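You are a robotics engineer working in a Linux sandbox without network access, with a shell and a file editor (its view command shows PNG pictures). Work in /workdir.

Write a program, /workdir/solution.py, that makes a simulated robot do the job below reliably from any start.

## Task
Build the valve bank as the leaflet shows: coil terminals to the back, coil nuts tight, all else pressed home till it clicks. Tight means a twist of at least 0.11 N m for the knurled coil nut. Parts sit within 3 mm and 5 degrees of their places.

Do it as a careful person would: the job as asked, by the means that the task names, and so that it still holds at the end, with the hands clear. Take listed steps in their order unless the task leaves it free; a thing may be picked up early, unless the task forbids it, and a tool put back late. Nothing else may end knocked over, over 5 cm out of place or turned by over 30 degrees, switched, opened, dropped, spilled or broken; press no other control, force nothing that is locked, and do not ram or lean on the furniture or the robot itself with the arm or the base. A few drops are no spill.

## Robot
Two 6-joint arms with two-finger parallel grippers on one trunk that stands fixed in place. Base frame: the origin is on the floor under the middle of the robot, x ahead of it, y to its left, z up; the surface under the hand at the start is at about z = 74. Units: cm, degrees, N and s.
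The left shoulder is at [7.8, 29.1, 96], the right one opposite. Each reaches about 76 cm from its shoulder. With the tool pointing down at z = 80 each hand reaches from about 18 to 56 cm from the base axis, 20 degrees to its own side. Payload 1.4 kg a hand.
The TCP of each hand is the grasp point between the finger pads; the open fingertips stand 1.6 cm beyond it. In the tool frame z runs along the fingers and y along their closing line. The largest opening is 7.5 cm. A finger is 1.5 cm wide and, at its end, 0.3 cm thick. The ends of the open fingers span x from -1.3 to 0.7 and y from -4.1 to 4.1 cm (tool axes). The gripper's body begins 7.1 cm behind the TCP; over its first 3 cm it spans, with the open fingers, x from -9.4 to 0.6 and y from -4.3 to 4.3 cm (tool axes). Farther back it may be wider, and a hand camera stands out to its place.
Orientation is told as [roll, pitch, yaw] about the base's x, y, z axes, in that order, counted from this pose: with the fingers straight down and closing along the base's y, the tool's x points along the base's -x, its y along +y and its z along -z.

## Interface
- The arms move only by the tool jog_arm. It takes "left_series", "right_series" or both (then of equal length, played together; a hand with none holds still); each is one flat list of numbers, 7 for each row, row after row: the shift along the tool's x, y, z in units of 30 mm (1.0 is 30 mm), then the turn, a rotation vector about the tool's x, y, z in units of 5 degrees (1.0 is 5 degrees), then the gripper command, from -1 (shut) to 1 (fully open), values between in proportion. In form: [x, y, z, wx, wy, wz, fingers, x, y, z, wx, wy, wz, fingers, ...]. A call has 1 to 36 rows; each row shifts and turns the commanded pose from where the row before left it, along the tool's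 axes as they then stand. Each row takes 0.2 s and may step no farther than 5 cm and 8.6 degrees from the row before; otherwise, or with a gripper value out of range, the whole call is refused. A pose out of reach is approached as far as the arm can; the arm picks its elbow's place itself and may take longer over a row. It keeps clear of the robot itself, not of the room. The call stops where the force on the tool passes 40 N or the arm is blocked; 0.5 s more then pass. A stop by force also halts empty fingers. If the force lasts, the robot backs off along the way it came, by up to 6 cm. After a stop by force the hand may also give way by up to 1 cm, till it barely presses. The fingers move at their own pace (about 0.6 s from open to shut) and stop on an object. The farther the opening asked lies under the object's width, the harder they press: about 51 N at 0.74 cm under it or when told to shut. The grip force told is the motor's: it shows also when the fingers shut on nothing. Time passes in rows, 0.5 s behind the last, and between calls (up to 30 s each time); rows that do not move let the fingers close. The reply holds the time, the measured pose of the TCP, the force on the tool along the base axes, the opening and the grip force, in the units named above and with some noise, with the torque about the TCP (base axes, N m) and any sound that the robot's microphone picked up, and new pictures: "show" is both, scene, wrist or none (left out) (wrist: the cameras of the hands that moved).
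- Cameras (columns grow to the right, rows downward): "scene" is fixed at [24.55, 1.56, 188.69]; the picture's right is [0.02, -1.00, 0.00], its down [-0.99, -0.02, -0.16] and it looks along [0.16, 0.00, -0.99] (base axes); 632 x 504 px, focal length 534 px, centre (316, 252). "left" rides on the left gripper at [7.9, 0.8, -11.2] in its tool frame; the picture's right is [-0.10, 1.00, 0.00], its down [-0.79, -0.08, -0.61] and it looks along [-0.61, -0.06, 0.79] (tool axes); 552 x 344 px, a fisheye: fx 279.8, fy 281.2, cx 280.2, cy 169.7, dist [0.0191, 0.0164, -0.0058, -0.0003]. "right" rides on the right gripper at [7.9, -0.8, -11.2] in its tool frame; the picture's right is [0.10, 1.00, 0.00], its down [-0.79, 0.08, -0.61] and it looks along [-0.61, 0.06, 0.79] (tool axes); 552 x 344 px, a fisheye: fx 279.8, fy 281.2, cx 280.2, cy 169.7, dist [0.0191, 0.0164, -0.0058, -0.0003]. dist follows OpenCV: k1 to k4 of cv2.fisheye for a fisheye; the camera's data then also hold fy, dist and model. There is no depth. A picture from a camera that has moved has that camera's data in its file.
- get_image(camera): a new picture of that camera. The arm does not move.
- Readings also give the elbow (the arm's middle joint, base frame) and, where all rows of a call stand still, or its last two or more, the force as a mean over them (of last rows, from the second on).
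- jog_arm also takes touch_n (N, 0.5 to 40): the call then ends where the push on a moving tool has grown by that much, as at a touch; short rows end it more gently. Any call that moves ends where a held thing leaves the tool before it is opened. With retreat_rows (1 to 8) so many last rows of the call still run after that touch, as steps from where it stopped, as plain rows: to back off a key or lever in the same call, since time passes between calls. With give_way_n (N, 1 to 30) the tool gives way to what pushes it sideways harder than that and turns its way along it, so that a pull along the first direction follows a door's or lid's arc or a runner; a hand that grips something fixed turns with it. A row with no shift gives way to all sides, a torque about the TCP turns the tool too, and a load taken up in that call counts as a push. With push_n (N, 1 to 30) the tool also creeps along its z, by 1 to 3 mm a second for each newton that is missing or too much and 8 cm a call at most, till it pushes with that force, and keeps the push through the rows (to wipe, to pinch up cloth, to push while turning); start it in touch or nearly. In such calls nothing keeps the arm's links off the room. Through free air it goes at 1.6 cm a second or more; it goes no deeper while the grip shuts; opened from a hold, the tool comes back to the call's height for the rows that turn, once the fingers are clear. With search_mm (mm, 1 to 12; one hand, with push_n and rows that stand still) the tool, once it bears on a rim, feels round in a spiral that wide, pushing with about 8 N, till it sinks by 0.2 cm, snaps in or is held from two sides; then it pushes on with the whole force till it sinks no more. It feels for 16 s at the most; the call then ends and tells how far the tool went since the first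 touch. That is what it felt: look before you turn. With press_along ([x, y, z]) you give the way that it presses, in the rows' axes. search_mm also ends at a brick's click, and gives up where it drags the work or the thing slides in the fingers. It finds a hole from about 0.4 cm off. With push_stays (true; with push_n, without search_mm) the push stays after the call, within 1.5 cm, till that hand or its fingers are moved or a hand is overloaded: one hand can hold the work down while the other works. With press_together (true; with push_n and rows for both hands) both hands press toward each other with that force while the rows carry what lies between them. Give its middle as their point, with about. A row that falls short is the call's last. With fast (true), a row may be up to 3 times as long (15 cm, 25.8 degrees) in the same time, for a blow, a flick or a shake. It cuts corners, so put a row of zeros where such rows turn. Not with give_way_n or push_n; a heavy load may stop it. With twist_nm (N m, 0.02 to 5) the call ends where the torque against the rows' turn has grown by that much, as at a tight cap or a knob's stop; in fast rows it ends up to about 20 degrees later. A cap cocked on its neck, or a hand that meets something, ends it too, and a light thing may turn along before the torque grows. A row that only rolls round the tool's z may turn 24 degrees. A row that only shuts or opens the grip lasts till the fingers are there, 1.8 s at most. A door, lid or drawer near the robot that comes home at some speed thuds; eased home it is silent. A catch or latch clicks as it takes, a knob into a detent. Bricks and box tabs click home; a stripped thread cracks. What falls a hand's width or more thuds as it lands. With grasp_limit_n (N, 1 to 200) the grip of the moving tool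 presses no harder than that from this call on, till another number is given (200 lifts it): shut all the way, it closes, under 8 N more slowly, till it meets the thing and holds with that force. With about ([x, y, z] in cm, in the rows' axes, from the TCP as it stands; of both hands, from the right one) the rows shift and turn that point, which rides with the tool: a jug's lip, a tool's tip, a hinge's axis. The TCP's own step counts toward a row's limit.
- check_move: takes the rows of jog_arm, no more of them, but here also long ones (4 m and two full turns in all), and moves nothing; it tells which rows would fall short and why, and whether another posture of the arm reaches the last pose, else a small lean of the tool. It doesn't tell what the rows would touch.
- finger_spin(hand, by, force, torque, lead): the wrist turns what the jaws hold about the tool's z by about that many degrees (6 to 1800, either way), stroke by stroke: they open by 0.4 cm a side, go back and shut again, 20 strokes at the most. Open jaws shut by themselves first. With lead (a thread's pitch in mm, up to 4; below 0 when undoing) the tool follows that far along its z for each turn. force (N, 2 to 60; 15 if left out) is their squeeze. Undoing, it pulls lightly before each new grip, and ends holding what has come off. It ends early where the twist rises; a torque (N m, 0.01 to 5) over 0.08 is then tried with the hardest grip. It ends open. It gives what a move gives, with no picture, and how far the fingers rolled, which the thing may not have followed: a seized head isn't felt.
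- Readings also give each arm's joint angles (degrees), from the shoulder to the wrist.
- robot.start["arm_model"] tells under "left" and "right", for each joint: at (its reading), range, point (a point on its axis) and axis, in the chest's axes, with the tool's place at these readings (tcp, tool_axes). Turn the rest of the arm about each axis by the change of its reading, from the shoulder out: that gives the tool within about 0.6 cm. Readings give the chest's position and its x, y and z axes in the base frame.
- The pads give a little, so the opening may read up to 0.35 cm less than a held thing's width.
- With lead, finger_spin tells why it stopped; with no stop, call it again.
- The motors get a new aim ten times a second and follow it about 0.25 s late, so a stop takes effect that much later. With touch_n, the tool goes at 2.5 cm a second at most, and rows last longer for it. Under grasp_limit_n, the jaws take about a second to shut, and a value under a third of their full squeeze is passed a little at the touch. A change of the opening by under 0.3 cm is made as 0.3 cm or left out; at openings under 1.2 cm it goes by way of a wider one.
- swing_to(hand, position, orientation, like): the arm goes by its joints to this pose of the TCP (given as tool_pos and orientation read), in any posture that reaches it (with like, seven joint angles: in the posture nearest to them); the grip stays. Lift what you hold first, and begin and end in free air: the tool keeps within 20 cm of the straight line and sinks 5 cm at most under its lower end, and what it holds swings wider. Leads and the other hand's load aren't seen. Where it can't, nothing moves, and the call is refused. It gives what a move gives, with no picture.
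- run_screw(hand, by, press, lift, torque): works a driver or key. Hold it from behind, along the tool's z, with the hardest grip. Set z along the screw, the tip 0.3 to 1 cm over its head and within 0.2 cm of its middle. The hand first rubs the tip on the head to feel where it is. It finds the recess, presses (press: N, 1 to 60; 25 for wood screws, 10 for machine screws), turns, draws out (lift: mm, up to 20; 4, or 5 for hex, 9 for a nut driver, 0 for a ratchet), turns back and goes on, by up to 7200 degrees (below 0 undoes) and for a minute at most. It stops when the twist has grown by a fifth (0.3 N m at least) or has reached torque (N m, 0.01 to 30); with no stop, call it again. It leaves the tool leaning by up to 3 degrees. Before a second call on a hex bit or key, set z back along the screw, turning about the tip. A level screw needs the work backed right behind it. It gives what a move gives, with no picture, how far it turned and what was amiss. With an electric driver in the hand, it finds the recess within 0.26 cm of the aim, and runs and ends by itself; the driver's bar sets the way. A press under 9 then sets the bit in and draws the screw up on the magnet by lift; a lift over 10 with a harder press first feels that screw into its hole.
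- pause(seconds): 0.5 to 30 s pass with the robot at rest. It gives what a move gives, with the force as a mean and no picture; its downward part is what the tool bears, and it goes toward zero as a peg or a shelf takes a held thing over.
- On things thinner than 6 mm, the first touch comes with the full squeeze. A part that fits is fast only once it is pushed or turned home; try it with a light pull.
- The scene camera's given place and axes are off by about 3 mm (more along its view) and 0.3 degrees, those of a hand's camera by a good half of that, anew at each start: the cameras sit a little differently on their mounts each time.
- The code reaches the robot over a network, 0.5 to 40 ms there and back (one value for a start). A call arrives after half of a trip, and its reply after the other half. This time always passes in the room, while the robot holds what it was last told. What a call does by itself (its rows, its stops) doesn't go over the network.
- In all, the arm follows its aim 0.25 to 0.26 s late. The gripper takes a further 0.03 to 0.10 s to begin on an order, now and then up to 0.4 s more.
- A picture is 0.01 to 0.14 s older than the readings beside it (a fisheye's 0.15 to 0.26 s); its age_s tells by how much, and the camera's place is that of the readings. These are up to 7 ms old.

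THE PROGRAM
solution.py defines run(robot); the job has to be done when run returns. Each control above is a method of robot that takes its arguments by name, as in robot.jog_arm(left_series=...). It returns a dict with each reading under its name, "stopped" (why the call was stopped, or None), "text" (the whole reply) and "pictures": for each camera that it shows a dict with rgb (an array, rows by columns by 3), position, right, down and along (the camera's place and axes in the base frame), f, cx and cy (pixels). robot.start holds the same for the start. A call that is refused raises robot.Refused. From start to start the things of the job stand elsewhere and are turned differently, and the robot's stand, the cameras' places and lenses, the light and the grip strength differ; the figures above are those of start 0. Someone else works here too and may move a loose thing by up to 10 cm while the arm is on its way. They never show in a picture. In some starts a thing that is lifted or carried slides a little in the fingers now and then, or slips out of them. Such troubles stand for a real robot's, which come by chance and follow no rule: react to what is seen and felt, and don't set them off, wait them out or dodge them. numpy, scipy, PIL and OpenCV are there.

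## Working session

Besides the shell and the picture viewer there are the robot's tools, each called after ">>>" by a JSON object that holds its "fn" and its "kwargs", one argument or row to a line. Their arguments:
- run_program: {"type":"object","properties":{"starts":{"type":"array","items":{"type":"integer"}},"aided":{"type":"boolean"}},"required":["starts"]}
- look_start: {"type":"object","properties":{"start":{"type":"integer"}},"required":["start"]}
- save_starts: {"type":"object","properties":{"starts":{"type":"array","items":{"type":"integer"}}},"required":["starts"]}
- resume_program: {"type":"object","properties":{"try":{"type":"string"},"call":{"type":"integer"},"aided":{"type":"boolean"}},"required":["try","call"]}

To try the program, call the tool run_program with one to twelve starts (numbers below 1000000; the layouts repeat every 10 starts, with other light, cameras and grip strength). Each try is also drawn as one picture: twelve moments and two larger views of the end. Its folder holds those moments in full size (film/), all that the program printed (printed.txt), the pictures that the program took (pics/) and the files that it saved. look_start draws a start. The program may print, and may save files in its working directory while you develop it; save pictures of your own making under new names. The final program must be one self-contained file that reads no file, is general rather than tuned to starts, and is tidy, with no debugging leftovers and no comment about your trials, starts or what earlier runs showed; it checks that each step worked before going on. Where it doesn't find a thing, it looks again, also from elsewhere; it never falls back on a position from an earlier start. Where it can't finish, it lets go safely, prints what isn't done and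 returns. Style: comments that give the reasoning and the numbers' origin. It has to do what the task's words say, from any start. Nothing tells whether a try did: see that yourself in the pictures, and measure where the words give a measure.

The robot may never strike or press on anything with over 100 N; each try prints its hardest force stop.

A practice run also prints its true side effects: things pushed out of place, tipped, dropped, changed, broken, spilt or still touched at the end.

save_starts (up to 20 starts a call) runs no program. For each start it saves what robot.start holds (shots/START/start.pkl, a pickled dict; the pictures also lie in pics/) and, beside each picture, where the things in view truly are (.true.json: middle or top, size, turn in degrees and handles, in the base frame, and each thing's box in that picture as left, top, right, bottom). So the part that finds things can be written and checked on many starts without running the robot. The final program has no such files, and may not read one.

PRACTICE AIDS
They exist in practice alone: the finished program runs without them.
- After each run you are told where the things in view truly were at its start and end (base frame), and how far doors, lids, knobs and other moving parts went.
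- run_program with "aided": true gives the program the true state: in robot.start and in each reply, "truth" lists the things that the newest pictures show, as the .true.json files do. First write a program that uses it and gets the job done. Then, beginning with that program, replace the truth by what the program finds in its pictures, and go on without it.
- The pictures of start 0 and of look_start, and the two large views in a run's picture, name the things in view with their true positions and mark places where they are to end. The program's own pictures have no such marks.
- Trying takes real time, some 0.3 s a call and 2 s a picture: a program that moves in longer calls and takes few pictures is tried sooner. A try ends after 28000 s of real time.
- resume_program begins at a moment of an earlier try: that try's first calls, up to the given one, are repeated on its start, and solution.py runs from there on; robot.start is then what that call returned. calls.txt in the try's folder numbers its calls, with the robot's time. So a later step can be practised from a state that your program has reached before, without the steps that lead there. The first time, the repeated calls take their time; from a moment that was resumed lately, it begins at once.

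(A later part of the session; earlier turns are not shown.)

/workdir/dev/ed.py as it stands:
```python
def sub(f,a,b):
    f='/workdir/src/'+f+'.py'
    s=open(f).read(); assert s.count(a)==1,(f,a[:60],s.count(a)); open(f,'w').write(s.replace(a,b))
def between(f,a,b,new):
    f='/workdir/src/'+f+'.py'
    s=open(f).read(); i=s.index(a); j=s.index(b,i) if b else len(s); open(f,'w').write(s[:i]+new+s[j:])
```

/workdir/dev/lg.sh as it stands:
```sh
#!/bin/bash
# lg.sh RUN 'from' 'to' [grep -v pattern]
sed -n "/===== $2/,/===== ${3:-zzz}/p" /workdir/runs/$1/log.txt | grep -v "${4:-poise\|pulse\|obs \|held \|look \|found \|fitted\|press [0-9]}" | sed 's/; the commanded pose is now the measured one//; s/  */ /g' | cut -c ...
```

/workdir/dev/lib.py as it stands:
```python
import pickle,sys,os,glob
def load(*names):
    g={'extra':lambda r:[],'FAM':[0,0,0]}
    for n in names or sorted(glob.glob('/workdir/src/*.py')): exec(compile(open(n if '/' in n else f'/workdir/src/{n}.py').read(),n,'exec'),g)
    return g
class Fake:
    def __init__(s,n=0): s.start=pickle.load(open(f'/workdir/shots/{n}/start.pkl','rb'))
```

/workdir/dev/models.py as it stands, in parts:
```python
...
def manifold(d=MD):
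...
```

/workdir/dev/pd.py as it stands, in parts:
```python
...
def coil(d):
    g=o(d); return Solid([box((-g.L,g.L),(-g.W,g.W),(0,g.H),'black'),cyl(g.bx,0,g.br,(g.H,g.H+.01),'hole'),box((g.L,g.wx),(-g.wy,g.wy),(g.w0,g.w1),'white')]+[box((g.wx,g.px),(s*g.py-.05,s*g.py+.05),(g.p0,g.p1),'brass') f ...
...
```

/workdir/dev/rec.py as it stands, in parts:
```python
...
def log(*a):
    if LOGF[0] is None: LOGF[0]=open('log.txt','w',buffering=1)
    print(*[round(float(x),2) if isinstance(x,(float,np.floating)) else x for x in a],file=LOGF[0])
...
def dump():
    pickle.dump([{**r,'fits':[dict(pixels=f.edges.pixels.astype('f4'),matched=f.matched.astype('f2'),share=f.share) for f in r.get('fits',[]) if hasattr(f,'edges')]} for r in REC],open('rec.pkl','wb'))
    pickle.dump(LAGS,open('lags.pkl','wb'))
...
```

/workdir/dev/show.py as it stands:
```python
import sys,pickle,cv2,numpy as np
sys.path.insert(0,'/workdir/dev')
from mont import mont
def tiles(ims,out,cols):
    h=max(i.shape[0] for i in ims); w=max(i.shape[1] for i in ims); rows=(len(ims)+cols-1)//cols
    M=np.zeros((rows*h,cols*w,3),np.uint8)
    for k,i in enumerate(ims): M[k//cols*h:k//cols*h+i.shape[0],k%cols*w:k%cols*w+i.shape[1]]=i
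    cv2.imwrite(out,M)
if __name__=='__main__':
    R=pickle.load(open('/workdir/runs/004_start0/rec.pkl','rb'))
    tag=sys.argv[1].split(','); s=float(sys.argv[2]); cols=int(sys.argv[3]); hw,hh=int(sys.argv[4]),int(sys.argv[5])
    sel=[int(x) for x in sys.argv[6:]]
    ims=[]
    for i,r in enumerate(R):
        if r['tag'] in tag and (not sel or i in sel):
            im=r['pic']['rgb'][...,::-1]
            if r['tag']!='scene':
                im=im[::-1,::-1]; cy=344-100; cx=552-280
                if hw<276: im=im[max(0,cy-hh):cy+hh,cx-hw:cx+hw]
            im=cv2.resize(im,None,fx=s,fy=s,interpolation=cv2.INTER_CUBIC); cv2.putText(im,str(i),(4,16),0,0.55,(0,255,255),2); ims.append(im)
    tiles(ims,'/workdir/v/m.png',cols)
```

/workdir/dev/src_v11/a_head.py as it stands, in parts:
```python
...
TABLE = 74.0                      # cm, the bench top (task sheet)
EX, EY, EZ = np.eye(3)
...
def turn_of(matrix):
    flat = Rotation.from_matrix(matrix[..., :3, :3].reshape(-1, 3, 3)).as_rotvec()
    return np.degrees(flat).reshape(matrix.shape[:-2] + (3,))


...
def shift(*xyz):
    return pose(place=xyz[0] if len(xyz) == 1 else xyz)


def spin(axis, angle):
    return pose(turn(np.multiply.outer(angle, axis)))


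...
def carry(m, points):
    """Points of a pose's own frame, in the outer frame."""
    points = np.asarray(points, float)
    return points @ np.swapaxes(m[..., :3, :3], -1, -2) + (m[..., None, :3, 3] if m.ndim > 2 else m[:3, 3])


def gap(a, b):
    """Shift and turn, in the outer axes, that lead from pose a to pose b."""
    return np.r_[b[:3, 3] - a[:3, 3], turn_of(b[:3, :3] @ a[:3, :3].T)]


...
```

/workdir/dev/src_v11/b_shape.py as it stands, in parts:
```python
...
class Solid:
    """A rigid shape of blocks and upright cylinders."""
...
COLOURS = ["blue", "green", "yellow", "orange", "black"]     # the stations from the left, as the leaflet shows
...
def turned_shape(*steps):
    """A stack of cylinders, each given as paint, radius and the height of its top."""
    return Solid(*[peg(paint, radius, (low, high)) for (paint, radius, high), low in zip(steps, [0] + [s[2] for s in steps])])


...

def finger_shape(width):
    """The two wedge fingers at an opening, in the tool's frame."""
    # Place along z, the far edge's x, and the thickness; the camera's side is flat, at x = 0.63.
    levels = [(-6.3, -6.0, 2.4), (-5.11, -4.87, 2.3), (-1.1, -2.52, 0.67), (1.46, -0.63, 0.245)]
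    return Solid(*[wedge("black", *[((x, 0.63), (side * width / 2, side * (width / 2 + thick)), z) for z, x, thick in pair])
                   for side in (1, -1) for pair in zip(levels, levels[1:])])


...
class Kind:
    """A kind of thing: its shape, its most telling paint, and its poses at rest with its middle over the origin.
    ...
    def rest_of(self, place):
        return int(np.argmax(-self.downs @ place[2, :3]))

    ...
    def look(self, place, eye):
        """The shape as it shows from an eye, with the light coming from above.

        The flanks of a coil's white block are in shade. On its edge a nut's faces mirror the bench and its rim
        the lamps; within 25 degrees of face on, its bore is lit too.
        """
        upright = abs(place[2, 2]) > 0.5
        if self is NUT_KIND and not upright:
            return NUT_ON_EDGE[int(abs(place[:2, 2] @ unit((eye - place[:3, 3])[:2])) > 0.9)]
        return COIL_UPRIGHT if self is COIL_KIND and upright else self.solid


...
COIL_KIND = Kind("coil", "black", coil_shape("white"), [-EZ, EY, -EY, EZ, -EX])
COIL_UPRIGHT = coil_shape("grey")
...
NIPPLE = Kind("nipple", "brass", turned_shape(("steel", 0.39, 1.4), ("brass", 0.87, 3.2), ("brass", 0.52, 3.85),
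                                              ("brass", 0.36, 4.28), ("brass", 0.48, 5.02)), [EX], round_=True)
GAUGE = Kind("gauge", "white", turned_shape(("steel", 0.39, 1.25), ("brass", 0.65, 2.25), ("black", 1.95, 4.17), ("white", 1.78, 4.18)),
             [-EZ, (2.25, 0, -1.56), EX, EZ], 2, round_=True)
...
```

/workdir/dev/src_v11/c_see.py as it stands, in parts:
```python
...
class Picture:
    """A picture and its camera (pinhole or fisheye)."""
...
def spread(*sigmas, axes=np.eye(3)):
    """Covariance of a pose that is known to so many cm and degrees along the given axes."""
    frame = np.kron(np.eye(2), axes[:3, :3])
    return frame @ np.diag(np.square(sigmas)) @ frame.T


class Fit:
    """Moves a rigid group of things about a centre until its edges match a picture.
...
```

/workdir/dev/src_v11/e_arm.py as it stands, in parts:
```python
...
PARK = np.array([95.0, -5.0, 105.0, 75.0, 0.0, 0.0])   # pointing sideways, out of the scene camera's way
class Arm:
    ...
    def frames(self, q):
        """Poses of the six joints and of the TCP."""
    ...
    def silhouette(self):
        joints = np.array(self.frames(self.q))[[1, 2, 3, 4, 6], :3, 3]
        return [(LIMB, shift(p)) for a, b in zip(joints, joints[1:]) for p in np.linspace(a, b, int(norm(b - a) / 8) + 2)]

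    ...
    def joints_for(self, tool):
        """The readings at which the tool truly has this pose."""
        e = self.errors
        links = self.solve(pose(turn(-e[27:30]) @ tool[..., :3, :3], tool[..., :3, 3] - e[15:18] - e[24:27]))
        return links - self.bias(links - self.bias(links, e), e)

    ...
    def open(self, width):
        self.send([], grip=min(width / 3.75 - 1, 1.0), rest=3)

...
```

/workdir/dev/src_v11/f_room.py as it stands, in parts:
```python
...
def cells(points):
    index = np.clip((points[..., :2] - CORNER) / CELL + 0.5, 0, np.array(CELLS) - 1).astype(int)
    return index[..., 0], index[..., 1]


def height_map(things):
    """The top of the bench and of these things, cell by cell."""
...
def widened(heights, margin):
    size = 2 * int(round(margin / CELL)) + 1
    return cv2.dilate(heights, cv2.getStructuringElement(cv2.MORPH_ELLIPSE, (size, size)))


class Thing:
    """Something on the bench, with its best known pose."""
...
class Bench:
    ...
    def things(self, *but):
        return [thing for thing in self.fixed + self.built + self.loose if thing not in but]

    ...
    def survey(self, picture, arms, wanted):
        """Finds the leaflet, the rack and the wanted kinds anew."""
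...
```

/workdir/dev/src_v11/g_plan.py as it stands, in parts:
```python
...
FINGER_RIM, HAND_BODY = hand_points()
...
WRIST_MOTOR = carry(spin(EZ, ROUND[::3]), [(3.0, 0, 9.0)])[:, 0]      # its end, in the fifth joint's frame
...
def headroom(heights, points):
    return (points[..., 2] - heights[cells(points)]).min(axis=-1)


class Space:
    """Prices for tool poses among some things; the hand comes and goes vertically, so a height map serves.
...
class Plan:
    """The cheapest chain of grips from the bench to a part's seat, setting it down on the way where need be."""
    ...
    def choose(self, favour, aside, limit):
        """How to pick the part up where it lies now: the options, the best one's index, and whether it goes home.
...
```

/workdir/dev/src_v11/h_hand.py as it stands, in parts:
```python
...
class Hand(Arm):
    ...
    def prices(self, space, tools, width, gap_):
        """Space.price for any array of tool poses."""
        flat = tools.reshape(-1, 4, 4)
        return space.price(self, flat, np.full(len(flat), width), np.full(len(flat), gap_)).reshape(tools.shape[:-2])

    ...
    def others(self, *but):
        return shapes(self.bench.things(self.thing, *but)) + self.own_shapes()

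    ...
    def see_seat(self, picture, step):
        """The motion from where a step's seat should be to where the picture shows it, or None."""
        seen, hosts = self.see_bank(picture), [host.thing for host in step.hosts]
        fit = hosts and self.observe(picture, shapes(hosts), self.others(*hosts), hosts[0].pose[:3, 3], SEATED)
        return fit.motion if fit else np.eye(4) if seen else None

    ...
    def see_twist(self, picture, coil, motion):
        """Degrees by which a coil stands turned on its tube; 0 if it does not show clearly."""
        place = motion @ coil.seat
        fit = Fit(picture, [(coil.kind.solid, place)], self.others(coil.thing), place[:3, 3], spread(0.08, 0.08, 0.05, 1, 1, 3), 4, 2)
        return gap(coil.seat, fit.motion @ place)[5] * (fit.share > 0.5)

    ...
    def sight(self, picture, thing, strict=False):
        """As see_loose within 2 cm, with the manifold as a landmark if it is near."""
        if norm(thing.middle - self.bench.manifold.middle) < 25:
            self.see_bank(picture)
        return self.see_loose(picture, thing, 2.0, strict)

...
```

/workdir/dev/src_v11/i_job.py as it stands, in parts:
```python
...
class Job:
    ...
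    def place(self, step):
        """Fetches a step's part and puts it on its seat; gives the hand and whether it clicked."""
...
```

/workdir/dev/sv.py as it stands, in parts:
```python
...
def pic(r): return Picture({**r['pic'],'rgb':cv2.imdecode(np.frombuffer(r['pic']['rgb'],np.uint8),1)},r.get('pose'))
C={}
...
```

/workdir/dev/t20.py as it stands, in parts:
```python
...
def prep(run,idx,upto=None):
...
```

```bash
cd /workdir; for r in 039_start2004 039_start2008; do echo $r; W=170 dev/lg.sh $r 'nut on the yellow valve' 'nut on the orange valve' 'poise\|pulse\|lower\|obs\|rest\|held\|look\|found\|collar\|find\|later\|fitted\|press ' | tail -48; done
```

```text
039_start2004
 pressed nut on the yellow valve False False [ 1.2 0.24 1.57 1.37 -1.34 -57.71]
 entry 1 [ 0.27 0.09 0.33 -0.9 -0.9 0.46]
 pull 31.29 1.43 [ 1.93 0.29 2.2 2.13 -2.72 -58.24] [1.0, 0.1, -1.2]
 pressed nut on the yellow valve False False [ 1.93 0.29 2.2 2.13 -2.72 -58.24]
 entry 2 [-0.09 0.03 0.57 -0.22 0.16 0.4 ]
 pull 37.59 0.08 [ -0.54 0.53 0.74 0.08 2.7 -57.54] [-7.7, -7.3, -10.6]
 pressed nut on the yellow valve True False [ -0.54 0.53 0.74 0.08 2.7 -57.54]
 off nut on the yellow valve [ 0.06 0.05 0.53 -2.24 0.77 -0. ] []
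 stroke 6.89 165.0 15.0 120.0
 stroke 0.47 [-0.02 0.01 0.04] turned 162.76 z 0.44 2.01 0 []
 stroke 0.47 [0.2 0.12 0.27] turned 0.0 z 1.13 0.0 0 []
SNAG nut on the yellow valve Snag('the nut does not come tight') ['attempt', '<lambda>', 'secure', 'tighten']
 off yellow valve [ 0. 0.02 0.12 -4.19 0.46 0.15] []
 tap right 4.0 lean 10.0 yaw 90.0
 tapped -0.15
 !! ['stopped in row 7 (right hand): the arm was blocked (hand on something outside)']
 off yellow valve [-0.04 0.06 -0.05 -0.18 0.86 0.44] []
 tap right 4.0 lean 10.0 yaw 120.0
 tapped -0.21
 !! ['stopped in row 2 (right hand): the arm was blocked (hand on something outside)']
 off yellow valve [-0.03 0.03 -0.07 -0.37 -0.36 -0.11] []
 off nut on the yellow valve [ 0.01 -0. 0.49 -0.03 0.15 0. ] []
 stroke 7.38 165.0 10.0 90.0
 stroke 0.43 [-0.01 -0.01 0.01] turned 162.74 z -0.08 2.02 0 []
 stroke 0.37 [-0.02 -0.06 0.18] turned 162.89 z 0.13 1.97 0 []
 stroke 0.32 [ 0.12 -0.16 0.15] turned 162.57 z 0.06 2.01 0 []
 stroke 0.26 [-0.01 -0.06 0.11] turned 162.85 z 0.04 2.01 0 []
 stroke 0.21 [0.17 0.07 0.18] turned 163.59 z 0.02 1.97 0 []
 stroke 0.15 [0.11 0.08 0.25] turned 162.84 z 0.11 2.02 0 []
 twist 2.81 []
 stroke 0.09 [ 0.13 -0.13 0.26] turned 162.84 z 0.19 2.01 0 []
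 twist 0.0 []
 stroke 0.04 [ 0.05 0.05 -0. ] turned 162.82 z -0.08 1.97 0 []
 twist 0.0 []
 stroke 0 [-0.03 -0.13 -0.08] turned 162.75 z -0.13 2.01 0 []
 twist 1.88 []
 !! ['stopped in row 9 (right hand): the torque grew by the amount asked']
 stroke 0 [ 0.17 -0.11 0.02] turned 44.3 z 0.0 1.96 1 []
 twist 3.25 []
 squared 1.03 [-0.01 0.04 -0.01 -1.79 -0.72 0.92] 2.3
 twist 3.33 []
 !! ['stopped in row 3 (right hand): the torque grew by the amount asked']
 stroke 0 [-0. -0.07 0.02] turned 3.54 z 0.02 1.94 1 []
 twist 3.02 []
 !! ['stopped in row 3 (right hand): the torque grew by the amount asked']
 stroke 0 [ 0.08 -0.09 0.11] turned 3.67 z 0.18 1.94 2 []
 off nut on the yellow valve [ 0.01 -0.02 -0.05 1.59 0.46 -0.01] []
===== nut on the orange valve 1530.1 2634.5 1613
039_start2008
===== nut on the yellow valve 1678.3 2404.3 1619
 pick nut R [ 62.35 -52.15 74.61] lean 40.0 yaw -15.0 w 2.05 $ 2.7 5.9 True False
 pick nut R [ 62.29 -52.46 74.61] lean 40.0 yaw -48.94 w 2.05 $ 3.11 6.31 True False
 pick nut R [ 62.4 -52.38 74.61] lean 40.0 yaw -53.17 w 2.05 $ 2.61 5.81 True False
 touch True 0.04 -0.12
 grasp nut width 1.96 2.05 53.0 [-0.02 0.09 0.09 -0.87 0.93 -0.83]
 entry 2 [ 0.16 0.04 0.71 -0.34 -1. 0.49]
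 pull 104.85 -0.15 [-0.39 0.21 0.5 -0.01 -0.18 35.58] [-1.3, -1.0, -4.4]
 pressed nut on the yellow valve True False [-0.39 0.21 0.5 -0.01 -0.18 35.58]
 off nut on the yellow valve [ 0.01 -0. 0.54 0.5 -0.06 -0. ] []
 stroke 6.58 165.0 10.0 105.0
 stroke 0.48 [-0.11 0.05 -0.13] turned 162.58 z -0.17 1.98 0 []
 stroke 0.43 [ 0.04 0.09 -0.05] turned 162.68 z -0.08 2.0 0 []
 stroke 0.37 [ 0.04 0.04 -0.08] turned 162.68 z -0.06 2.0 0 []
 stroke 0.31 [ 0.09 -0.04 -0.04] turned 162.72 z -0.13 1.99 0 []
 stroke 0.26 [-0.01 -0.05 0.06] turned 163.67 z 0.04 2.02 0 []
 stroke 0.2 [0.07 0.09 0.24] turned 162.59 z 0.19 2.0 0 []
 twist 2.43 []
 stroke 0.14 [-0.05 -0.14 0.06] turned 163.94 z 0.06 1.99 0 []
 twist 4.29 []
 squared 1.02 [-0.15 0.12 -0.23 -1.76 0.19 0.13] 2.18
 twist 0.48 []
 stroke 0.09 [-0.08 -0.18 -0.11] turned 162.71 z -0.12 2.03 0 []
 twist 1.15 []
 stroke 0.03 [ 0.02 -0.05 -0.07] turned 163.51 z -0.09 2.0 0 []
 twist 3.02 []
 stroke 0 [ 0. -0.11 -0.1 ] turned 162.03 z 0.06 2.02 0 []
 twist 3.37 []
 !! ['stopped in row 5 (right hand): the torque grew by the amount asked']
 stroke 0 [-0.06 -0.06 -0.06] turned 20.43 z -0.05 1.95 1 []
 twist 3.35 []
 !! ['stopped in row 3 (right hand): the torque grew by the amount asked']
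 stroke 0 [-0.13 -0.05 0.01] turned 3.86 z -0.0 1.94 2 []
 off nut on the yellow valve [-0.04 -0.02 0.01 1.59 -0.2 -0.02] []
===== nut on the orange valve 1678.3 2785.1 1778
```

```bash
cd /workdir; sed -n 2270,2336p runs/039_start2007/log.txt | cut -c1-150 | grep -v "poise\|pulse"; cat dev/zoom.py; python3 dev/zoom.py 1 2 039_start2007:240:276:172:172 039_start2007:245:276:172:172 039_start2007:246:276:172:172 039_start2007:247:276:172:172 plain
```

```text
===== gauge 1370.2 3034.7 1871
   pick gauge R [ 41.26 -31.31  76.09] lean 20.0 yaw 0.0 w 3.9 $ 0.11 1.32 True False
    look 240 pick gauge 3042.5
      obs 1 20.7 reach 7 share 0.76 657 [-0.03 -0.11 -0.04 -0.06 -0.01 -0.03]
      rest 1 19.99 1.32 0.16 274
      rest 2 15.77 0.76 0.14 206
      rest 3 13.7 0.83 0.18 202
      find gauge [-1.97  1.69 -0.  ] 1
      obs 1 2.9 reach 17 share 0.15 241 [ 0.07  0.13  0.   -0.01  0.    2.08]
      obs 1 2.9 reach 17 share 0.09 150 [ 0.68  0.14  0.01 -0.01  0.03  0.02]
    look 241 confirm gauge 3047.1
      obs 1 20.7 reach 5 share 0.84 453 [-0.   -0.05 -0.06 -0.23  0.07  0.04]
      rest 1 18.17 1.11 0.17 178
      rest 2 17.58 0.85 0.19 126
      rest 3 17.04 0.95 0.31 125
      rest 0 11.39 0.5 0.15 92
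      find gauge [-1.97  0.84 -0.  ] 3
      obs 1 2.9 reach 12 share 0.23 108 [-0.4   0.07 -0.    0.01 -0.02 -0.01]
      obs 1 2.9 reach 11 share 0.2 96 [ 0.15  0.23  0.   -0.01  0.01 -0.  ]
    look 242 confirm gauge 3053.4
      obs 1 20.7 reach 6 share 0.58 231 [-0.03 -0.16 -0.11 -0.14  0.08 -0.07]
      rest 2 18.33 1.23 0.19 123
      rest 1 16.84 1.23 0.3 102
      rest 3 9.37 0.53 0.2 119
      find gauge [-1.97  1.41 -0.  ] 1
      obs 1 2.9 reach 12 share 0.2 92 [-0.15 -0.11 -0.    0.   -0.01  2.05]
      obs 1 2.9 reach 12 share 0.07 90 [ 0.22 -0.18  0.    0.    0.01  0.02]
    look 243 confirm gauge 3062.0
      obs 1 20.7 reach 6 share 0.88 414 [-0.01 -0.07 -0.04 -0.08 -0.08  0.02]
      rest 1 15.91 0.89 0.22 147
      rest 3 11.6 0.65 0.27 125
      rest 2 8.79 0.56 0.26 150
      find gauge [-1.97  1.41 -0.  ] 1
      obs 1 2.9 reach 12 share 0.2 126 [ 0.62  0.29 -0.   -0.01  0.01  3.61]
      obs 1 2.9 reach 11 share 0.09 91 [ 0.13 -0.04  0.   -0.    0.01  0.  ]
   confirm gauge [ 41.26 -31.31  76.09] False
SNAG gauge Snag('the part is not where it was') ['<lambda>', 'place', 'fetch', 'approach']
    look 244 survey
   found gauge [ 38.01 -30.63  76.09] faint 3
   found nipple [ 32.91 -40.85  74.87] clear 0
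    look 245 confirm gauge 3078.5
      obs 1 20.7 reach 5 share 0.84 421 [ 0.03 -0.18 -0.04 -0.15  0.05 -0.13]
      rest 1 26.21 1.63 0.25 87
      rest 3 25.96 1.47 0.24 116
      rest 2 25.65 1.24 0.24 122
      rest 0 13.6 0.6 0.27 118
      find gauge [ 0.56  0.28 -0.  ] 3
      obs 1 2.9 reach 12 share 0.25 100 [ 0.1   0.33  0.   -0.   -0.   -0.01]
      obs 1 2.9 reach 12 share 0.25 100 [ 0.25  0.13  0.   -0.    0.01 -0.  ]
    look 246 confirm gauge 3084.9
      obs 1 20.7 reach 5 share 0.67 286 [ 0.01 -0.14 -0.09 -0.2   0.04 -0.02]
      rest 1 24.42 1.49 0.23 104
      rest 2 23.93 1.15 0.21 120
      rest 3 23.78 1.33 0.25 118
      find gauge [ 0.28  0.56 -0.  ] 3
      obs 1 2.9 reach 12 share 0.1 104 [-0.01  0.52  0.01 -0.01  0.02 -0.02]
      obs 1 2.9 reach 12 share 0.13 104 [ 0.16  0.22  0.   -0.01  0.02 -0.  ]
    look 247 confirm gauge 3093.7
      obs 1 20.7 reach 6 share 0.82 382 [-0.   -0.08 -0.04 -0.03 -0.05 -0.02]
      rest 1 27.19 1.47 0.17 134
      rest 3 25.59 1.46 0.32 117
      rest 2 22.82 1.17 0.2 121
      rest 0 14.08 0.62 0.17 116
      find gauge [ 0.56 -0.28 -0.  ] 3
      obs 1 2.9 reach 11 share 0.31 101 [ 0.37 -0.16  0.01 -0.01  0.03  0.01]
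      obs 1 2.9 reach 11 share 0.32 100 [ 0.36 -0.17  0.01 -0.01  0.03  0.02]
   confirm gauge [ 37.82 -30.51  76.09] False
# zoom.py scale cols RUN:idx[:cx:cy] ... ; crop 110x110 px round the fingertips
import sys,pickle,cv2,numpy as np,glob
sys.path.insert(0,'/workdir/dev')
from show import tiles
s=float(sys.argv[1]); cols=int(sys.argv[2]); ims=[]; C={}; plain='plain' in sys.argv
for x in sys.argv[3:]:
    if x=='plain': continue
    run,i,*c=x.split(':'); cx,cy,h=(list(map(int,c))+[282,140,65][len(c):])
    if run not in C: C[run]=pickle.load(open(glob.glob('/workdir/runs/'+run+'*')[0]+'/rec.pkl','rb'))
    r=C[run][int(i)]; rgb=cv2.imdecode(np.frombuffer(r['pic']['rgb'],np.uint8),1)
    im=cv2.resize(np.ascontiguousarray(rgb[...,::-1]),None,fx=s,fy=s,interpolation=cv2.INTER_CUBIC)
    im=(255*(im/255.)**0.7).astype(np.uint8)
    for f in [] if plain else r['fits']:
        for p,g in zip(f['pixels'],f['matched']):
            u,v=np.rint((p+.5)*s-.5).astype(int); im[v-1:v+1,u-1:u+1]=(0,255,0) if g>0.3 else (255,0,255)
    im=np.ascontiguousarray(im[int((cy-h)*s):int((cy+h)*s),int((cx-h)*s):int((cx+h)*s)][::-1,::-1])
    cv2.putText(im,f"{x} {r['tag']}",(4,14),0,0.45,(0,255,255),1); ims.append(im)
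tiles(ims,'/workdir/v/m.png',cols)
```

View /workdir/v/m.png

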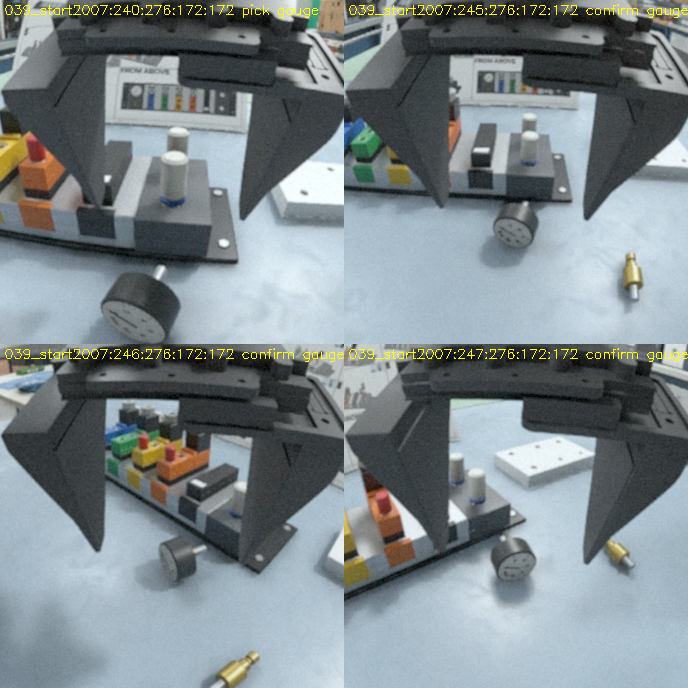

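```bash
cd /workdir; cat > /tmp/e3.py <<'EOF'
from ed import *
sub('b_shape','''def finger_shape(width):''','''def gauge_shape(dial):
    return turned_shape(("steel", 0.39, 1.25), ("brass", 0.65, 2.25), ("black", 1.95, 4.17), (dial, 1.78, 4.18))


def finger_shape(width):''')
between('b_shape','GAUGE = Kind(','PLUGS =','''GAUGE = Kind("gauge", "white", gauge_shape("white"), [-EZ, (2.25, 0, -1.56), EX, EZ], 2, round_=True)
GAUGE_ON_RIM = gauge_shape("steel")
''')
sub('b_shape','''        The flanks of a coil's white block are in shade. On its edge a nut's faces mirror the bench and its rim
        the lamps; within 25 degrees of face on, its bore is lit too.
''','''        The flanks of a coil's white block are in shade, and so is the dial of a gauge on its rim. On its edge a
        nut's faces mirror the bench and its rim the lamps; within 25 degrees of face on, its bore is lit too.
''')
sub('b_shape','''        return COIL_UPRIGHT if self''','''        if self is GAUGE and abs(place[2, 2]) < 0.3:
            return GAUGE_ON_RIM
        return COIL_UPRIGHT if self''')
EOF
PYTHONPATH=dev python3 /tmp/e3.py; cd dev; cat > t21.py <<'EOF'
from t20 import *
run='039_start2007'
R=pickle.load(open(glob.glob('/workdir/runs/'+run+'*')[0]+'/rec.pkl','rb'))
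for i in (240,241,242,243,245,246,247,253,254,255,256):
    J,h,P=prep(run,i); OUT.clear()
    t=Thing(GAUGE,shift(*([41.26,-31.31] if i<244 else [38.0,-30.6]),TABLE)@GAUGE.rests[0 if i<244 else 3]); J.bench.loose=[t]
    ok=h.sight(P,t,True)
    print(i,ok,t.middle,GAUGE.rest_of(t.pose),[(o[1],round(o[2]),round(o[3],2),round(o[4],2)) for o in OUT if 'rest' in o[0]])
J,h,P=prep(run,243); B=J.bench; OUT.clear()
arms=[]
for a in J.hands: a.q=PARK*[a.outward,1,1,1,1,1]; arms+=a.silhouette()
B.survey(pic(R[244]),arms,[GAUGE,NIPPLE]); print([o for o in OUT if 'found' in o[0]])
EOF
python3 t21.py
```

```text
240 True [ 38.6 -30.6  75.9] 2 [(2, 35, np.float64(1.93), np.float32(0.77)), (1, 19, np.float64(1.27), np.float32(0.16))]
241 True [ 38.7 -30.5  75.9] 2 [(2, 36, np.float64(1.91), np.float32(0.47))]
242 True [ 38.6 -30.6  75.9] 2 [(2, 32, np.float64(1.76), np.float32(0.73)), (1, 17, np.float64(1.23), np.float32(0.31))]
243 True [ 38.6 -30.6  75.9] 2 [(2, 35, np.float64(1.83), np.float32(0.59))]
245 True [ 38.5 -30.6  75.9] 2 [(2, 42, np.float64(2.19), np.float32(0.58)), (1, 25, np.float64(1.54), np.float32(0.24)), (3, 25, np.float64(1.39), np.float32(0.26))]
246 True [ 38.5 -30.6  75.9] 2 [(2, 37, np.float64(2.09), np.float32(0.6)), (1, 24, np.float64(1.44), np.float32(0.19)), (3, 24, np.float64(1.32), np.float32(0.25))]
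247 True [ 38.5 -30.6  75.9] 2 [(2, 43, np.float64(2.28), np.float32(0.68)), (1, 27, np.float64(1.45), np.float32(0.18)), (3, 26, np.float64(1.45), np.float32(0.32))]
253 True [ 38.5 -30.6  75.9] 2 [(2, 36, np.float64(2.16), np.float32(0.55)), (3, 25, np.float64(1.56), np.float32(0.32)), (1, 20, np.float64(1.21), np.float32(0.18))]
254 True [ 38.5 -30.6  75.9] 2 [(2, 38, np.float64(2.03), np.float32(0.57)), (3, 25, np.float64(1.43), np.float32(0.26)), (1, 24, np.float64(1.52), np.float32(0.18))]
255 True [ 38.6 -30.6  75.9] 2 [(2, 38, np.float64(2.18), np.float32(0.63)), (1, 25, np.float64(1.53), np.float32(0.18)), (3, 23, np.float64(1.31), np.float32(0.29))]
256 True [ 38.5 -30.6  75.9] 2 [(2, 43, np.float64(2.3), np.float32(0.67)), (1, 28, np.float64(1.5), np.float32(0.24)), (3, 25, np.float64(1.4), np.float32(0.35))]
[('   found', 'nipple', array([ 32.9, -40.9,  74.9]), 'clear', 0), ('   found', 'gauge', array([ 38.6, -30.6,  75.9]), 'clear', 2)]
```

```bash
cd /workdir; ls runs/039_start2004; ls runs/039_start2004/film | head -20; cat runs/039_start2004/printed.txt | head; ls runs/039_start2004/pics | head -3
```

```text
calls.txt
film
film.png
lags.pkl
log.txt
map.pkl
pics
printed.txt
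rec.pkl
solution.py
00_0s.png
01_98s.png
02_197s.png
03_393s.png
04_747s.png
05_1020s.png
06_1555s.png
07_2098s.png
08_2622s.png
09_3061s.png
10_3399s.png
11_3786s.png
green valve: the part is not where it was
nut on the yellow valve: the part is not where it was
nut on the yellow valve: the nut does not come tight
gauge: the arm was stopped
The valve bank is built.
000_left.json
000_left.png
000_right.json
```

```bash
cd /workdir/dev; cat > t22.py <<'EOF'
from t20 import *
TR={2000:(1,2,-1,-1),2001:(0,0,-1,-1),2002:(0,-2,-2,-1),2003:(0,1,-2,0),2004:(1,-1,5,2),2005:(1,-1,0,-1),2006:(1,0,0,1),2007:(0,0,0,-1),2008:(-2,0,5,0),2009:(-1,-2,0,0),2011:(0,-1,-1,-1)}
D=[]
for n,tr in TR.items():
    run=f'039_start{n}'; d='/workdir/runs/'+run; last={}; cur=None
    for l in open(d+'/log.txt'):
        m=re.match(r'===== nut on the (\w+)',l)
        if m: cur=COLOURS.index(m[1])
        elif l.startswith('====='): cur=None
        m=re.match(r'    look (\d+) screw',l)
        if m and cur is not None: last[cur]=int(m[1])
    for k,i in last.items():
        for j in (i,i+1):
            J,h,P=prep(run,j); nut=J.steps[9+k]; coil=nut.hosts[1]
            motion=h.see_seat(P,nut)
            if motion is None: continue
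            D.append((n,k,j-i,tr[k],J.bench.manifold.pose,{'rgb':P.rgb,'pose':P.pose,'focal':P.focal,'centre':P.centre,'bend':P.bend},coil.seat,motion,[(s.__dict__,p) for s,p in h.others(coil.thing)],h.see_twist(P,coil,motion)))
    C.clear()
pickle.dump(D,open('/tmp/tw.pkl','wb'))
for d in D: print(d[0],d[1],d[2],d[3],round(d[-1],1),'bankyaw',round(turn_of(d[4])[2],2),'motion',round(turn_of(d[7])[2],1))
EOF
python3 t22.py | paste - - | cut -c1-130
```

```text
2000 0 0 1 1.1 bankyaw 0.27 motion 0.0	2000 0 1 1 0.9 bankyaw 0.27 motion -0.1
2000 1 0 2 2.0 bankyaw 0.27 motion 0.0	2000 1 1 2 2.0 bankyaw 0.27 motion 0.0
2000 2 0 -1 -0.1 bankyaw 0.27 motion -0.3	2000 2 1 -1 -0.6 bankyaw 0.27 motion -0.3
2000 3 0 -1 -0.9 bankyaw 0.27 motion -0.0	2000 3 1 -1 -0.9 bankyaw 0.27 motion -0.4
2001 0 0 0 0.1 bankyaw 0.06 motion 0.0	2001 0 1 0 -0.1 bankyaw 0.06 motion -0.1
2001 1 0 0 0.3 bankyaw 0.06 motion 0.2	2001 1 1 0 0.4 bankyaw 0.06 motion 0.2
2001 2 0 -1 0.3 bankyaw 0.06 motion 0.1	2001 2 1 -1 -0.6 bankyaw 0.06 motion -0.0
2001 3 0 -1 1.1 bankyaw 0.06 motion 0.1	2001 3 1 -1 -0.7 bankyaw 0.06 motion -0.1
2002 0 0 0 0.3 bankyaw 0.15 motion 0.0	2002 0 1 0 0.3 bankyaw 0.15 motion -0.0
2002 1 0 -2 -0.6 bankyaw 0.15 motion -0.1	2002 1 1 -2 -1.4 bankyaw 0.15 motion -0.0
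2002 2 0 -2 -0.1 bankyaw 0.15 motion -0.2	2002 2 1 -2 -1.0 bankyaw 0.15 motion -0.2
2002 3 0 -1 -0.1 bankyaw 0.15 motion 0.0	2002 3 1 -1 -0.6 bankyaw 0.15 motion -0.1
2003 0 0 0 -0.1 bankyaw -0.01 motion 0.1	2003 0 1 0 -0.4 bankyaw -0.01 motion 0.1
2003 1 0 1 2.0 bankyaw -0.01 motion 0.0	2003 1 1 1 1.1 bankyaw -0.01 motion -0.1
2003 2 0 -2 0.9 bankyaw -0.01 motion -0.1	2003 2 1 -2 -0.7 bankyaw -0.01 motion -0.1
2003 3 0 0 1.1 bankyaw -0.01 motion 0.4	2003 3 1 0 0.9 bankyaw -0.01 motion 0.2
2004 0 0 1 1.2 bankyaw -0.06 motion 0.1	2004 0 1 1 0.5 bankyaw -0.06 motion -0.2
2004 1 0 -1 -0.3 bankyaw -0.06 motion -0.3	2004 1 1 -1 -1.0 bankyaw -0.06 motion -0.5
2004 2 0 5 3.0 bankyaw -0.06 motion 0.1	2004 2 1 5 2.7 bankyaw -0.06 motion -0.1
2004 3 0 2 0.9 bankyaw -0.06 motion 0.2	2004 3 1 2 1.3 bankyaw -0.06 motion 0.3
2005 0 0 1 1.4 bankyaw -0.01 motion -0.2	2005 0 1 1 1.2 bankyaw -0.01 motion -0.0
2005 1 0 -1 0.4 bankyaw -0.01 motion -0.3	2005 1 1 -1 -1.3 bankyaw -0.01 motion 0.0
2005 2 0 0 -0.0 bankyaw -0.01 motion 0.0	2005 2 1 0 -0.9 bankyaw -0.01 motion -0.2
2005 3 0 -1 0.1 bankyaw -0.01 motion 0.1	2005 3 1 -1 -0.7 bankyaw -0.01 motion 0.2
2006 0 0 1 1.0 bankyaw -0.11 motion 0.1	2006 0 1 1 1.3 bankyaw -0.11 motion 0.1
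2006 1 0 0 -0.5 bankyaw -0.11 motion 0.1	2006 1 1 0 -1.2 bankyaw -0.11 motion -0.1
2006 2 0 0 -0.8 bankyaw -0.11 motion -0.1	2006 2 1 0 -0.7 bankyaw -0.11 motion -0.1
2006 3 0 1 -1.0 bankyaw -0.11 motion -0.1	2006 3 1 1 0.0 bankyaw -0.11 motion -0.2
2007 0 0 0 1.2 bankyaw 0.14 motion 0.1	2007 0 1 0 1.7 bankyaw 0.14 motion -0.0
2007 1 0 0 0.3 bankyaw 0.14 motion -0.0	2007 1 1 0 -1.4 bankyaw 0.14 motion -0.1
2007 2 0 0 -0.9 bankyaw 0.14 motion -0.0	2007 2 1 0 -1.7 bankyaw 0.14 motion 0.1
2007 3 0 -1 -1.4 bankyaw 0.14 motion 0.1	2007 3 1 -1 -1.3 bankyaw 0.14 motion -0.3
2008 0 0 -2 -0.4 bankyaw -0.02 motion -0.2	2008 0 1 -2 -1.3 bankyaw -0.02 motion -0.3
2008 1 0 0 -0.2 bankyaw -0.02 motion -0.1	2008 1 1 0 -0.1 bankyaw -0.02 motion -0.0
2008 2 0 5 3.4 bankyaw -0.02 motion 0.2	2008 2 1 5 4.0 bankyaw -0.02 motion 0.1
2008 3 0 0 -0.2 bankyaw -0.02 motion 0.1	2008 3 1 0 -1.0 bankyaw -0.02 motion 0.1
2009 0 0 -1 -0.3 bankyaw 0.03 motion -0.2	2009 0 1 -1 0.5 bankyaw 0.03 motion -0.1
2009 1 0 -2 -1.2 bankyaw 0.03 motion 0.0	2009 1 1 -2 -2.2 bankyaw 0.03 motion -0.0
2009 2 0 0 -1.9 bankyaw 0.03 motion -0.1	2009 2 1 0 -1.3 bankyaw 0.03 motion -0.1
2009 3 0 0 -1.9 bankyaw 0.03 motion -0.5	2009 3 1 0 -1.0 bankyaw 0.03 motion -0.7
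2011 0 0 0 -0.4 bankyaw -0.09 motion 0.0	2011 0 1 0 -0.8 bankyaw -0.09 motion 0.0
2011 1 0 -1 -0.6 bankyaw -0.09 motion 0.3	2011 1 1 -1 -1.2 bankyaw -0.09 motion -0.1
2011 2 0 -1 -0.5 bankyaw -0.09 motion 0.1	2011 2 1 -1 -1.7 bankyaw -0.09 motion -0.1
2011 3 0 -1 -0.1 bankyaw -0.09 motion 0.2	2011 3 1 -1 -1.8 bankyaw -0.09 motion 0.1
```

```bash
cd /workdir/dev; sed -n 140,260p ../src/g_plan.py; cat > t23.py <<'EOF'
from t20 import *
J,h,P=prep('039_start2007',240); B=J.bench; step=J.steps[-2]; print(step.name)
for rest in (2,3,1):
  for xy in ((38.6,-30.6),(58,-35),(36,10)):
    out=[]
    for yaw in range(0,360,60):
        t=Thing(GAUGE,shift(*xy,TABLE)@spin(EZ,yaw)@GAUGE.rests[rest]); B.loose=[t]
        plan=Plan(B,J.hands,t,step); c=plan.choose(lambda p:0,False,13)
        out.append('None' if c is None else f"{plan.total:.0f}{'H' if c[2] else ''}")
    print(rest,xy,out,flush=True)
EOF
timeout 400 python3 t23.py
```

```text
        ways = [usable(kind, tuple(place[2, :3].round(2))) for place in places]
        pairs = np.column_stack([np.repeat(np.arange(len(places)), [len(way) for way in ways]), np.vstack(ways)])
        for batch, (lean, tilt, yaw) in itertools.product(batches(len(pairs), 4000), skews):
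            k, g, tight = pairs[batch].T
            square, centre = places[k] @ grips.tools[g], carry(places[k], grips.points[g, None])[:, 0]
            about = pose(turn(tilt * unit(np.cross(square[:, :3, 1], EZ)) + yaw * EZ) @ turn(-lean * square[:, :3, 1]), centre)
            tools = about @ shift(-centre) @ square
            some = np.flatnonzero(lowest_tip(tools) > low - 0.02)
            for (a, arm), gap_ in itertools.product(enumerate(arms), gaps):
                wide = np.full(len(some), gap_ + 0.02 * (abs(tilt) + abs(yaw)))
                price = space.price(arm, tools[some], grips.widths[g[some]], wide)
                price += 3 * (gap_ < 0.5) + 0.25 * (abs(tilt) + abs(yaw)) + 8 * np.abs(square[some, 2, 1]) + tight[some]
                good = price < np.inf
                i = some[good]
                rows.append((np.full(len(i), a), k[i], g[i], wide[good], price[good], tools[i], np.full(len(i), bool(tilt or yaw))))
        self.arm, self.place, self.grip, self.gap, self.price, self.tool, self.skewed = map(np.concatenate, zip(*rows))
        self.places, self.space, self.size = places, space, (len(arms), len(grips.tools))

    def widest(self, arm, option, width):
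        """The gap a side that leaves most room for error at no more risk; on its way down the hand drifts by up to 0.6 cm."""
        gaps = np.array([1.4, 1.05, self.gap[option]])
        return gaps[self.space.price(arm, self.tool[[option] * 3], np.full(3, width), gaps).argmin()]

    def by_grip(self, extra=0.0):
        """The lowest price for each arm and grip."""
        out = np.full(self.size, np.inf)
        np.minimum.at(out, (self.arm, self.grip), self.price + extra)
        return out

    def best(self, arm, grip, extra=0.0):
        return np.argmin(np.where((self.arm == arm) & (self.grip == grip), self.price + extra, np.inf))


def alike(kind, place):
    """The poses that a round part cannot be told apart in."""
    return place @ spin(EZ, ROUND if kind.round else ROUND[:1])


def swept(prices, count):
    """The worst price met from each of the ROUND places on through so many more, clockwise."""
    return np.max([np.roll(prices, k, axis=-1) for k in range(count + 1)], axis=0)


def pick_options(arms, others, thing, skewed=False):
    skews = list(itertools.product((0, 2.5, 5), (0, 13, -13), (0, 18, -18))) if skewed else [(0, 0, 0)]
    space = Space(others, underside(thing.kind, thing.pose))
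    return Options(arms, space, thing.kind, alike(thing.kind, thing.pose), (0.7, 0.35), skews)


def pick_price(arms, others, thing, skewed=False):
    picks = pick_options(arms, others, thing, skewed)
    return (picks.price + GRIPS[thing.kind].prices[picks.grip]).min(initial=np.inf)


class Plan:
    """The cheapest chain of grips from the bench to a part's seat, setting it down on the way where need be."""

    STEP = 14.0         # the price of one more setting down and picking up

    def __init__(self, bench, arms, thing, step):
        self.bench, self.arms, self.thing = bench, arms, thing
        self.others, self.grips = bench.things(thing), GRIPS[thing.kind]
        seats = alike(thing.kind, step.start)
        ends = Options(arms, Space(self.others, step.support, step.lift), thing.kind, seats, (0.6, 0.35))
        table = np.full(ends.size + (len(seats),), np.inf)
        # Fingertips that reach nearly down to the seat would take the push off the part.
        low = 8 * np.maximum(step.support + 0.5 - lowest_tip(ends.tool), 0)
        np.minimum.at(table, (ends.arm, ends.grip, ends.place), ends.price + low)
        self.finish = swept(table, step.run).min(axis=-1) + np.where(self.grips.fits, 0, np.inf)
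        self.rests, self.stops, self.onward, self.put = [], None, None, np.full(self.finish.shape, np.inf)

    def add_stops(self):
        """Prices setting the part down, at any free spot, yaw and way up, by what it then takes to finish."""
        kind, now = self.thing.kind, self.thing.pose
        rest = kind.rest_of(now)
        self.put[:] = np.inf
        self.rests = rests = sorted({0, rest}) if rest < kind.usual else range(len(kind.rests))
        places, states, risks = [], [], []
        for spot, k in itertools.product(self.bench.free_spots(self.thing, 10 if len(rests) < 3 else 5), rests):
            same = kind.round and abs(kind.rests[k][2, 2]) > 0.99
            states += list(len(places) + np.arange(len(ROUND)) * (not same))
            places += list(shift(spot) @ spin(EZ, ROUND) @ kind.rests[k])
            risks += [0.04 * norm(spot - now[:3, 3]) + 8 * (k >= kind.usual)] * len(ROUND)
        stops = self.stops = Options(self.arms, Space(self.others, TABLE), kind, np.array(places))
        state, risk = np.array(states)[stops.place], np.array(risks)[stops.place]
        for _ in range(4):
            value = np.full(len(places), np.inf)
            rest_of_way = np.minimum(self.finish, self.put)[stops.arm, stops.grip]
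            np.minimum.at(value, state, stops.price + self.grips.prices[stops.grip] + rest_of_way)
            self.onward = value[state] + risk + self.STEP
            self.put = stops.by_grip(self.onward)

    def choose(self, favour, aside, limit):
        """How to pick the part up where it lies now: the options, the best one's index, and whether it goes home.

        With aside it is to be set down in any case. Gives None where no hand can take it for the limit's price.
        """
        for stage in range(aside, 3):
            if stage == 1 and self.thing.kind.rest_of(self.thing.pose) not in self.rests:
                self.add_stops()
            if stage != 1 or aside:
                picks = pick_options(self.arms, self.others, self.thing, skewed=stage == 2)
            if not len(picks.price):
                continue
            home = np.where(picks.skewed | aside, np.inf, self.finish[picks.arm, picks.grip])
            total = picks.price + self.grips.prices[picks.grip] + np.minimum(home, self.put[picks.arm, picks.grip])
            total[picks.price > limit] = np.inf
            best = np.argmin(total + favour(picks))
            if total[best] < self.STEP + 2 if stage == 0 else picks.price[best] < 9 and total[best] < np.inf:
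                break
        if not len(picks.price) or total[best] == np.inf:
            return None
        self.total=total[best] #DEBUG
        return picks, best, home[best] <= self.put[picks.arm[best], picks.grip[best]]
gauge
2 (38.6, -30.6) ['19', '21', '5H', '12H', '5H', '13H']
2 (58, -35) ['20', '20', '20', '9H', '6H', '20']
2 (36, 10) ['6H', '5H', '7H', '5H', '5H', '8H']
3 (38.6, -30.6) ['34', '34', '34', '34', '34', '34']
3 (58, -35) ['39', '39', '39', '39', '39', '39']
3 (36, 10) ['34', '34', '34', '34', '34', '34']
1 (38.6, -30.6) ['4H', '5H', '2H', '3H', '2H', '6H']
1 (58, -35) ['11H', '6H', '5H', '3H', '2H', '6H']
1 (36, 10) ['2H', '2H', '2H', '2H', '2H', '2H']
```

```bash
cd /workdir/dev; cat > t24.py <<'EOF'
from sv import *
D=pickle.load(open('/tmp/tw.pkl','rb'))
def mk(d):
    P=Picture.__new__(Picture); P.__dict__.update(d[5]); P.blurred={}
    O=[]
    for s,p in d[8]:
        S=Solid.__new__(Solid); S.__dict__.update(s); O.append((S,p))
    return P,O
DD=[(d,*mk(d)) for d in D]
def est(d,P,O,solid,starts,sig,xy,tilt,spacing):
    best=(0,0)
    for a in starts:
        place=d[7]@d[6]@spin(EZ,a)
        f=Fit(P,[(solid,place)],O,place[:3,3],spread(xy,xy,0.05,tilt,tilt,sig),4,spacing)
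        best=max(best,(f.share,gap(d[6],f.motion@place)[5]))
    return best
for name,args in dict(base=(COIL_KIND.solid,(0,),3,0.08,1,2),grey=(COIL_UPRIGHT,(0,),3,0.08,1,2),wide=(COIL_KIND.solid,(0,),10,0.08,1,2),tight=(COIL_KIND.solid,(0,),10,0.03,0.5,2),
        multi=(COIL_KIND.solid,(0,5,-5),10,0.08,1,2),multig=(COIL_UPRIGHT,(0,5,-5),10,0.08,1,2),multit=(COIL_KIND.solid,(0,5,-5),10,0.04,0.5,1.5),multitg=(COIL_UPRIGHT,(0,5,-5),10,0.04,0.5,1.5)).items():
    E=np.array([(d[3],d[2],*est(d,P,O,*args)) for d,P,O in DD]); 
    for w in (0,1):
        e=E[E[:,1]==w]; k=np.polyfit(e[:,0],e[:,3],1)
        print(name,w,'slope %.2f off %.2f'%tuple(k),'rms %.2f'%np.sqrt(np.mean((e[:,3]-e[:,0])**2)),'max %.1f'%np.abs(e[:,3]-e[:,0]).max(),'five',e[e[:,0]==5,3],'share min %.2f'%e[:,2].min(),flush=True)
EOF
timeout 550 python3 t24.py; grep -h "twist 0.0 " ../runs/039*/log.txt | wc -l;  grep -h "   twist" ../runs/039*/log.txt | wc -l; grep -h -A8 "squared" ../runs/03[89]*/log.txt | grep "squared\|twist" | paste - - | head -40
```

```text
base 0 slope 0.51 off 0.21 rms 1.12 max 2.9 five [3.  3.4] share min 0.55
base 1 slope 0.71 off -0.20 rms 0.86 max 2.3 five [2.7 4. ] share min 0.58
grey 0 slope 0.51 off 0.24 rms 1.18 max 2.9 five [3.1 3.6] share min 0.53
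grey 1 slope 0.72 off -0.17 rms 0.84 max 2.4 five [2.6 4.2] share min 0.48
wide 0 slope 0.60 off 0.21 rms 1.25 max 3.6 five [3.7 4. ] share min 0.54
wide 1 slope 0.86 off -0.34 rms 1.03 max 2.6 five [3.2 4.4] share min 0.57
tight 0 slope 0.60 off 0.06 rms 1.18 max 3.3 five [3.5 3.9] share min 0.35
tight 1 slope 0.85 off -0.38 rms 0.93 max 2.2 five [3.1 4.8] share min 0.56
multi 0 slope 0.64 off 0.13 rms 1.16 max 3.6 five [3.9 4. ] share min 0.54
multi 1 slope 0.86 off -0.50 rms 1.14 max 3.0 five [2.7 4.4] share min 0.59
multig 0 slope 0.64 off 0.28 rms 1.24 max 3.7 five [4.  4.3] share min 0.54
multig 1 slope 0.85 off -0.44 rms 1.09 max 2.9 five [2.7 4.7] share min 0.56
multit 0 slope 0.65 off 0.06 rms 1.18 max 3.7 five [3.8 4. ] share min 0.52
multit 1 slope 0.93 off -0.57 rms 1.17 max 3.2 five [3.1 4.6] share min 0.57
multitg 0 slope 0.67 off 0.19 rms 1.26 max 3.2 five [3.9 4.2] share min 0.42
multitg 1 slope 0.94 off -0.53 rms 1.17 max 3.1 five [3.1 4.9] share min 0.55
4
297
    squared 1.44 [-0.07 -0.04 -0.15  0.28  0.91  0.01] 2.18	    twist 0.81 []
    squared 1.03 [ 0.07 -0.03  0.33  0.79 -0.67 -0.11] 2.18	    twist -0.5 []
    squared 1.0 [-0.02  0.09  0.17 -2.14 -0.8   0.16] 2.18	    twist -1.7 []
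    squared 1.0 [ 0.09  0.08  0.23 -1.52 -0.76  0.04] 2.18	    twist -2.01 []
    squared 1.0 [ 0.1  -0.04  0.18 -2.23 -0.79  0.09] 2.18	    twist -1.67 []
    squared 1.03 [0.07 0.05 0.24 0.37 0.2  0.01] 2.18	    twist 0.43 []
    squared 1.0 [-0.04 -0.05  0.1  -1.28 -0.21  0.08] 2.18	    twist -1.45 []
    squared 1.63 [-0.17  0.03 -0.25 -0.28  0.68  0.07] 2.19	    twist -0.06 []
    squared 1.03 [-0.01  0.04 -0.01 -1.79 -0.72  0.92] 2.3	    twist 3.33 []
    squared 1.0 [ 0.03  0.1   0.26 -1.36 -0.62  0.06] 2.18	    twist 0.12 []
    squared 1.0 [-0.12  0.07 -0.12 -2.25 -0.99  0.03] 2.17	    twist -0.38 []
    squared 1.02 [-0.15  0.12 -0.23 -1.76  0.19  0.13] 2.18	    twist 0.48 []
    squared 0.0 [ 0.05  0.13  0.07 -1.84 -0.92  0.18] 2.17	    twist -0.73 []
    squared 0.0 [-0.12  0.07  0.06 -2.16 -0.41 -0.13] 2.17	    twist -1.19 []
    squared 0.62 [-0.08  0.1   0.21  0.83  0.13  0.22] 2.18	    twist -0.04 []
```

```bash
cd /workdir/dev; cat > t25.py <<'EOF'
from t20 import *
J,h,P=prep('039_start2011',236); B=J.bench; step=J.steps[12]; print(step.name,h.side)
tool=shift(0,0,-0.45)@h.tool; axis=step.seat[:3,3]; ang=np.arange(0,101,10.)
tools=shift(axis)@spin(EZ,-ang)@shift(-axis)@tool
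print(h.prices(Space(B.things(),step.support),tools,1.95,0.0))
H=height_map(B.things())
print([round(float(headroom(H,carry(t,HAND_BODY))),1) for t in tools])
print([round(float(headroom(widened(H,0.8),carry(t,HAND_BODY))),1) for t in tools])
print([round(float(headroom(H,carry(h.frames(h.joints_for(t))[4],WRIST_MOTOR))),1) for t in tools])
for t in tools[6:]:
    p=carry(t,HAND_BODY); k=(p[:,2]-H[cells(p)]).argmin(); print(p[k],HAND_BODY[k])
print(J.steps[9].seat[:3,3])
EOF
python3 t25.py
```

```text
nut on the orange valve left
[3.8 3.8 3.8 3.8 3.8 4.5 4.5 7.5 inf inf inf]
[6.3, 6.3, 6.4, 6.4, 6.4, 4.6, 1.9, 1.9, -1.9, -1.9, -1.8]
[6.3, 6.3, 6.3, 5.7, 4.5, 3.3, 1.7, 1.7, -1.9, -1.9, -1.8]/workdir/src/f_room.py:9: RuntimeWarning: invalid value encountered in cast
  index = np.clip((points[..., :2] - CORNER) / CELL + 0.5, 0, np.array(CELLS) - 1).astype(int)
Traceback (most recent call last):
  File "/workdir/dev/t25.py", line 9, in <module>
    print([round(float(headroom(H,carry(h.frames(h.joints_for(t))[4],WRIST_MOTOR))),1) for t in tools])
                       ~~~~~~~~^^^^^^^^^^^^^^^^^^^^^^^^^^^^^^^^^^^^^^^^^^^^^^^^^^^
  File "/workdir/src/g_plan.py", line 77, in headroom
    return (points[..., 2] - heights[cells(points)]).min(axis=-1)
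                             ~~~~~~~^^^^^^^^^^^^^^^
IndexError: index -9223372036854775808 is out of bounds for axis 0 with size 550
```

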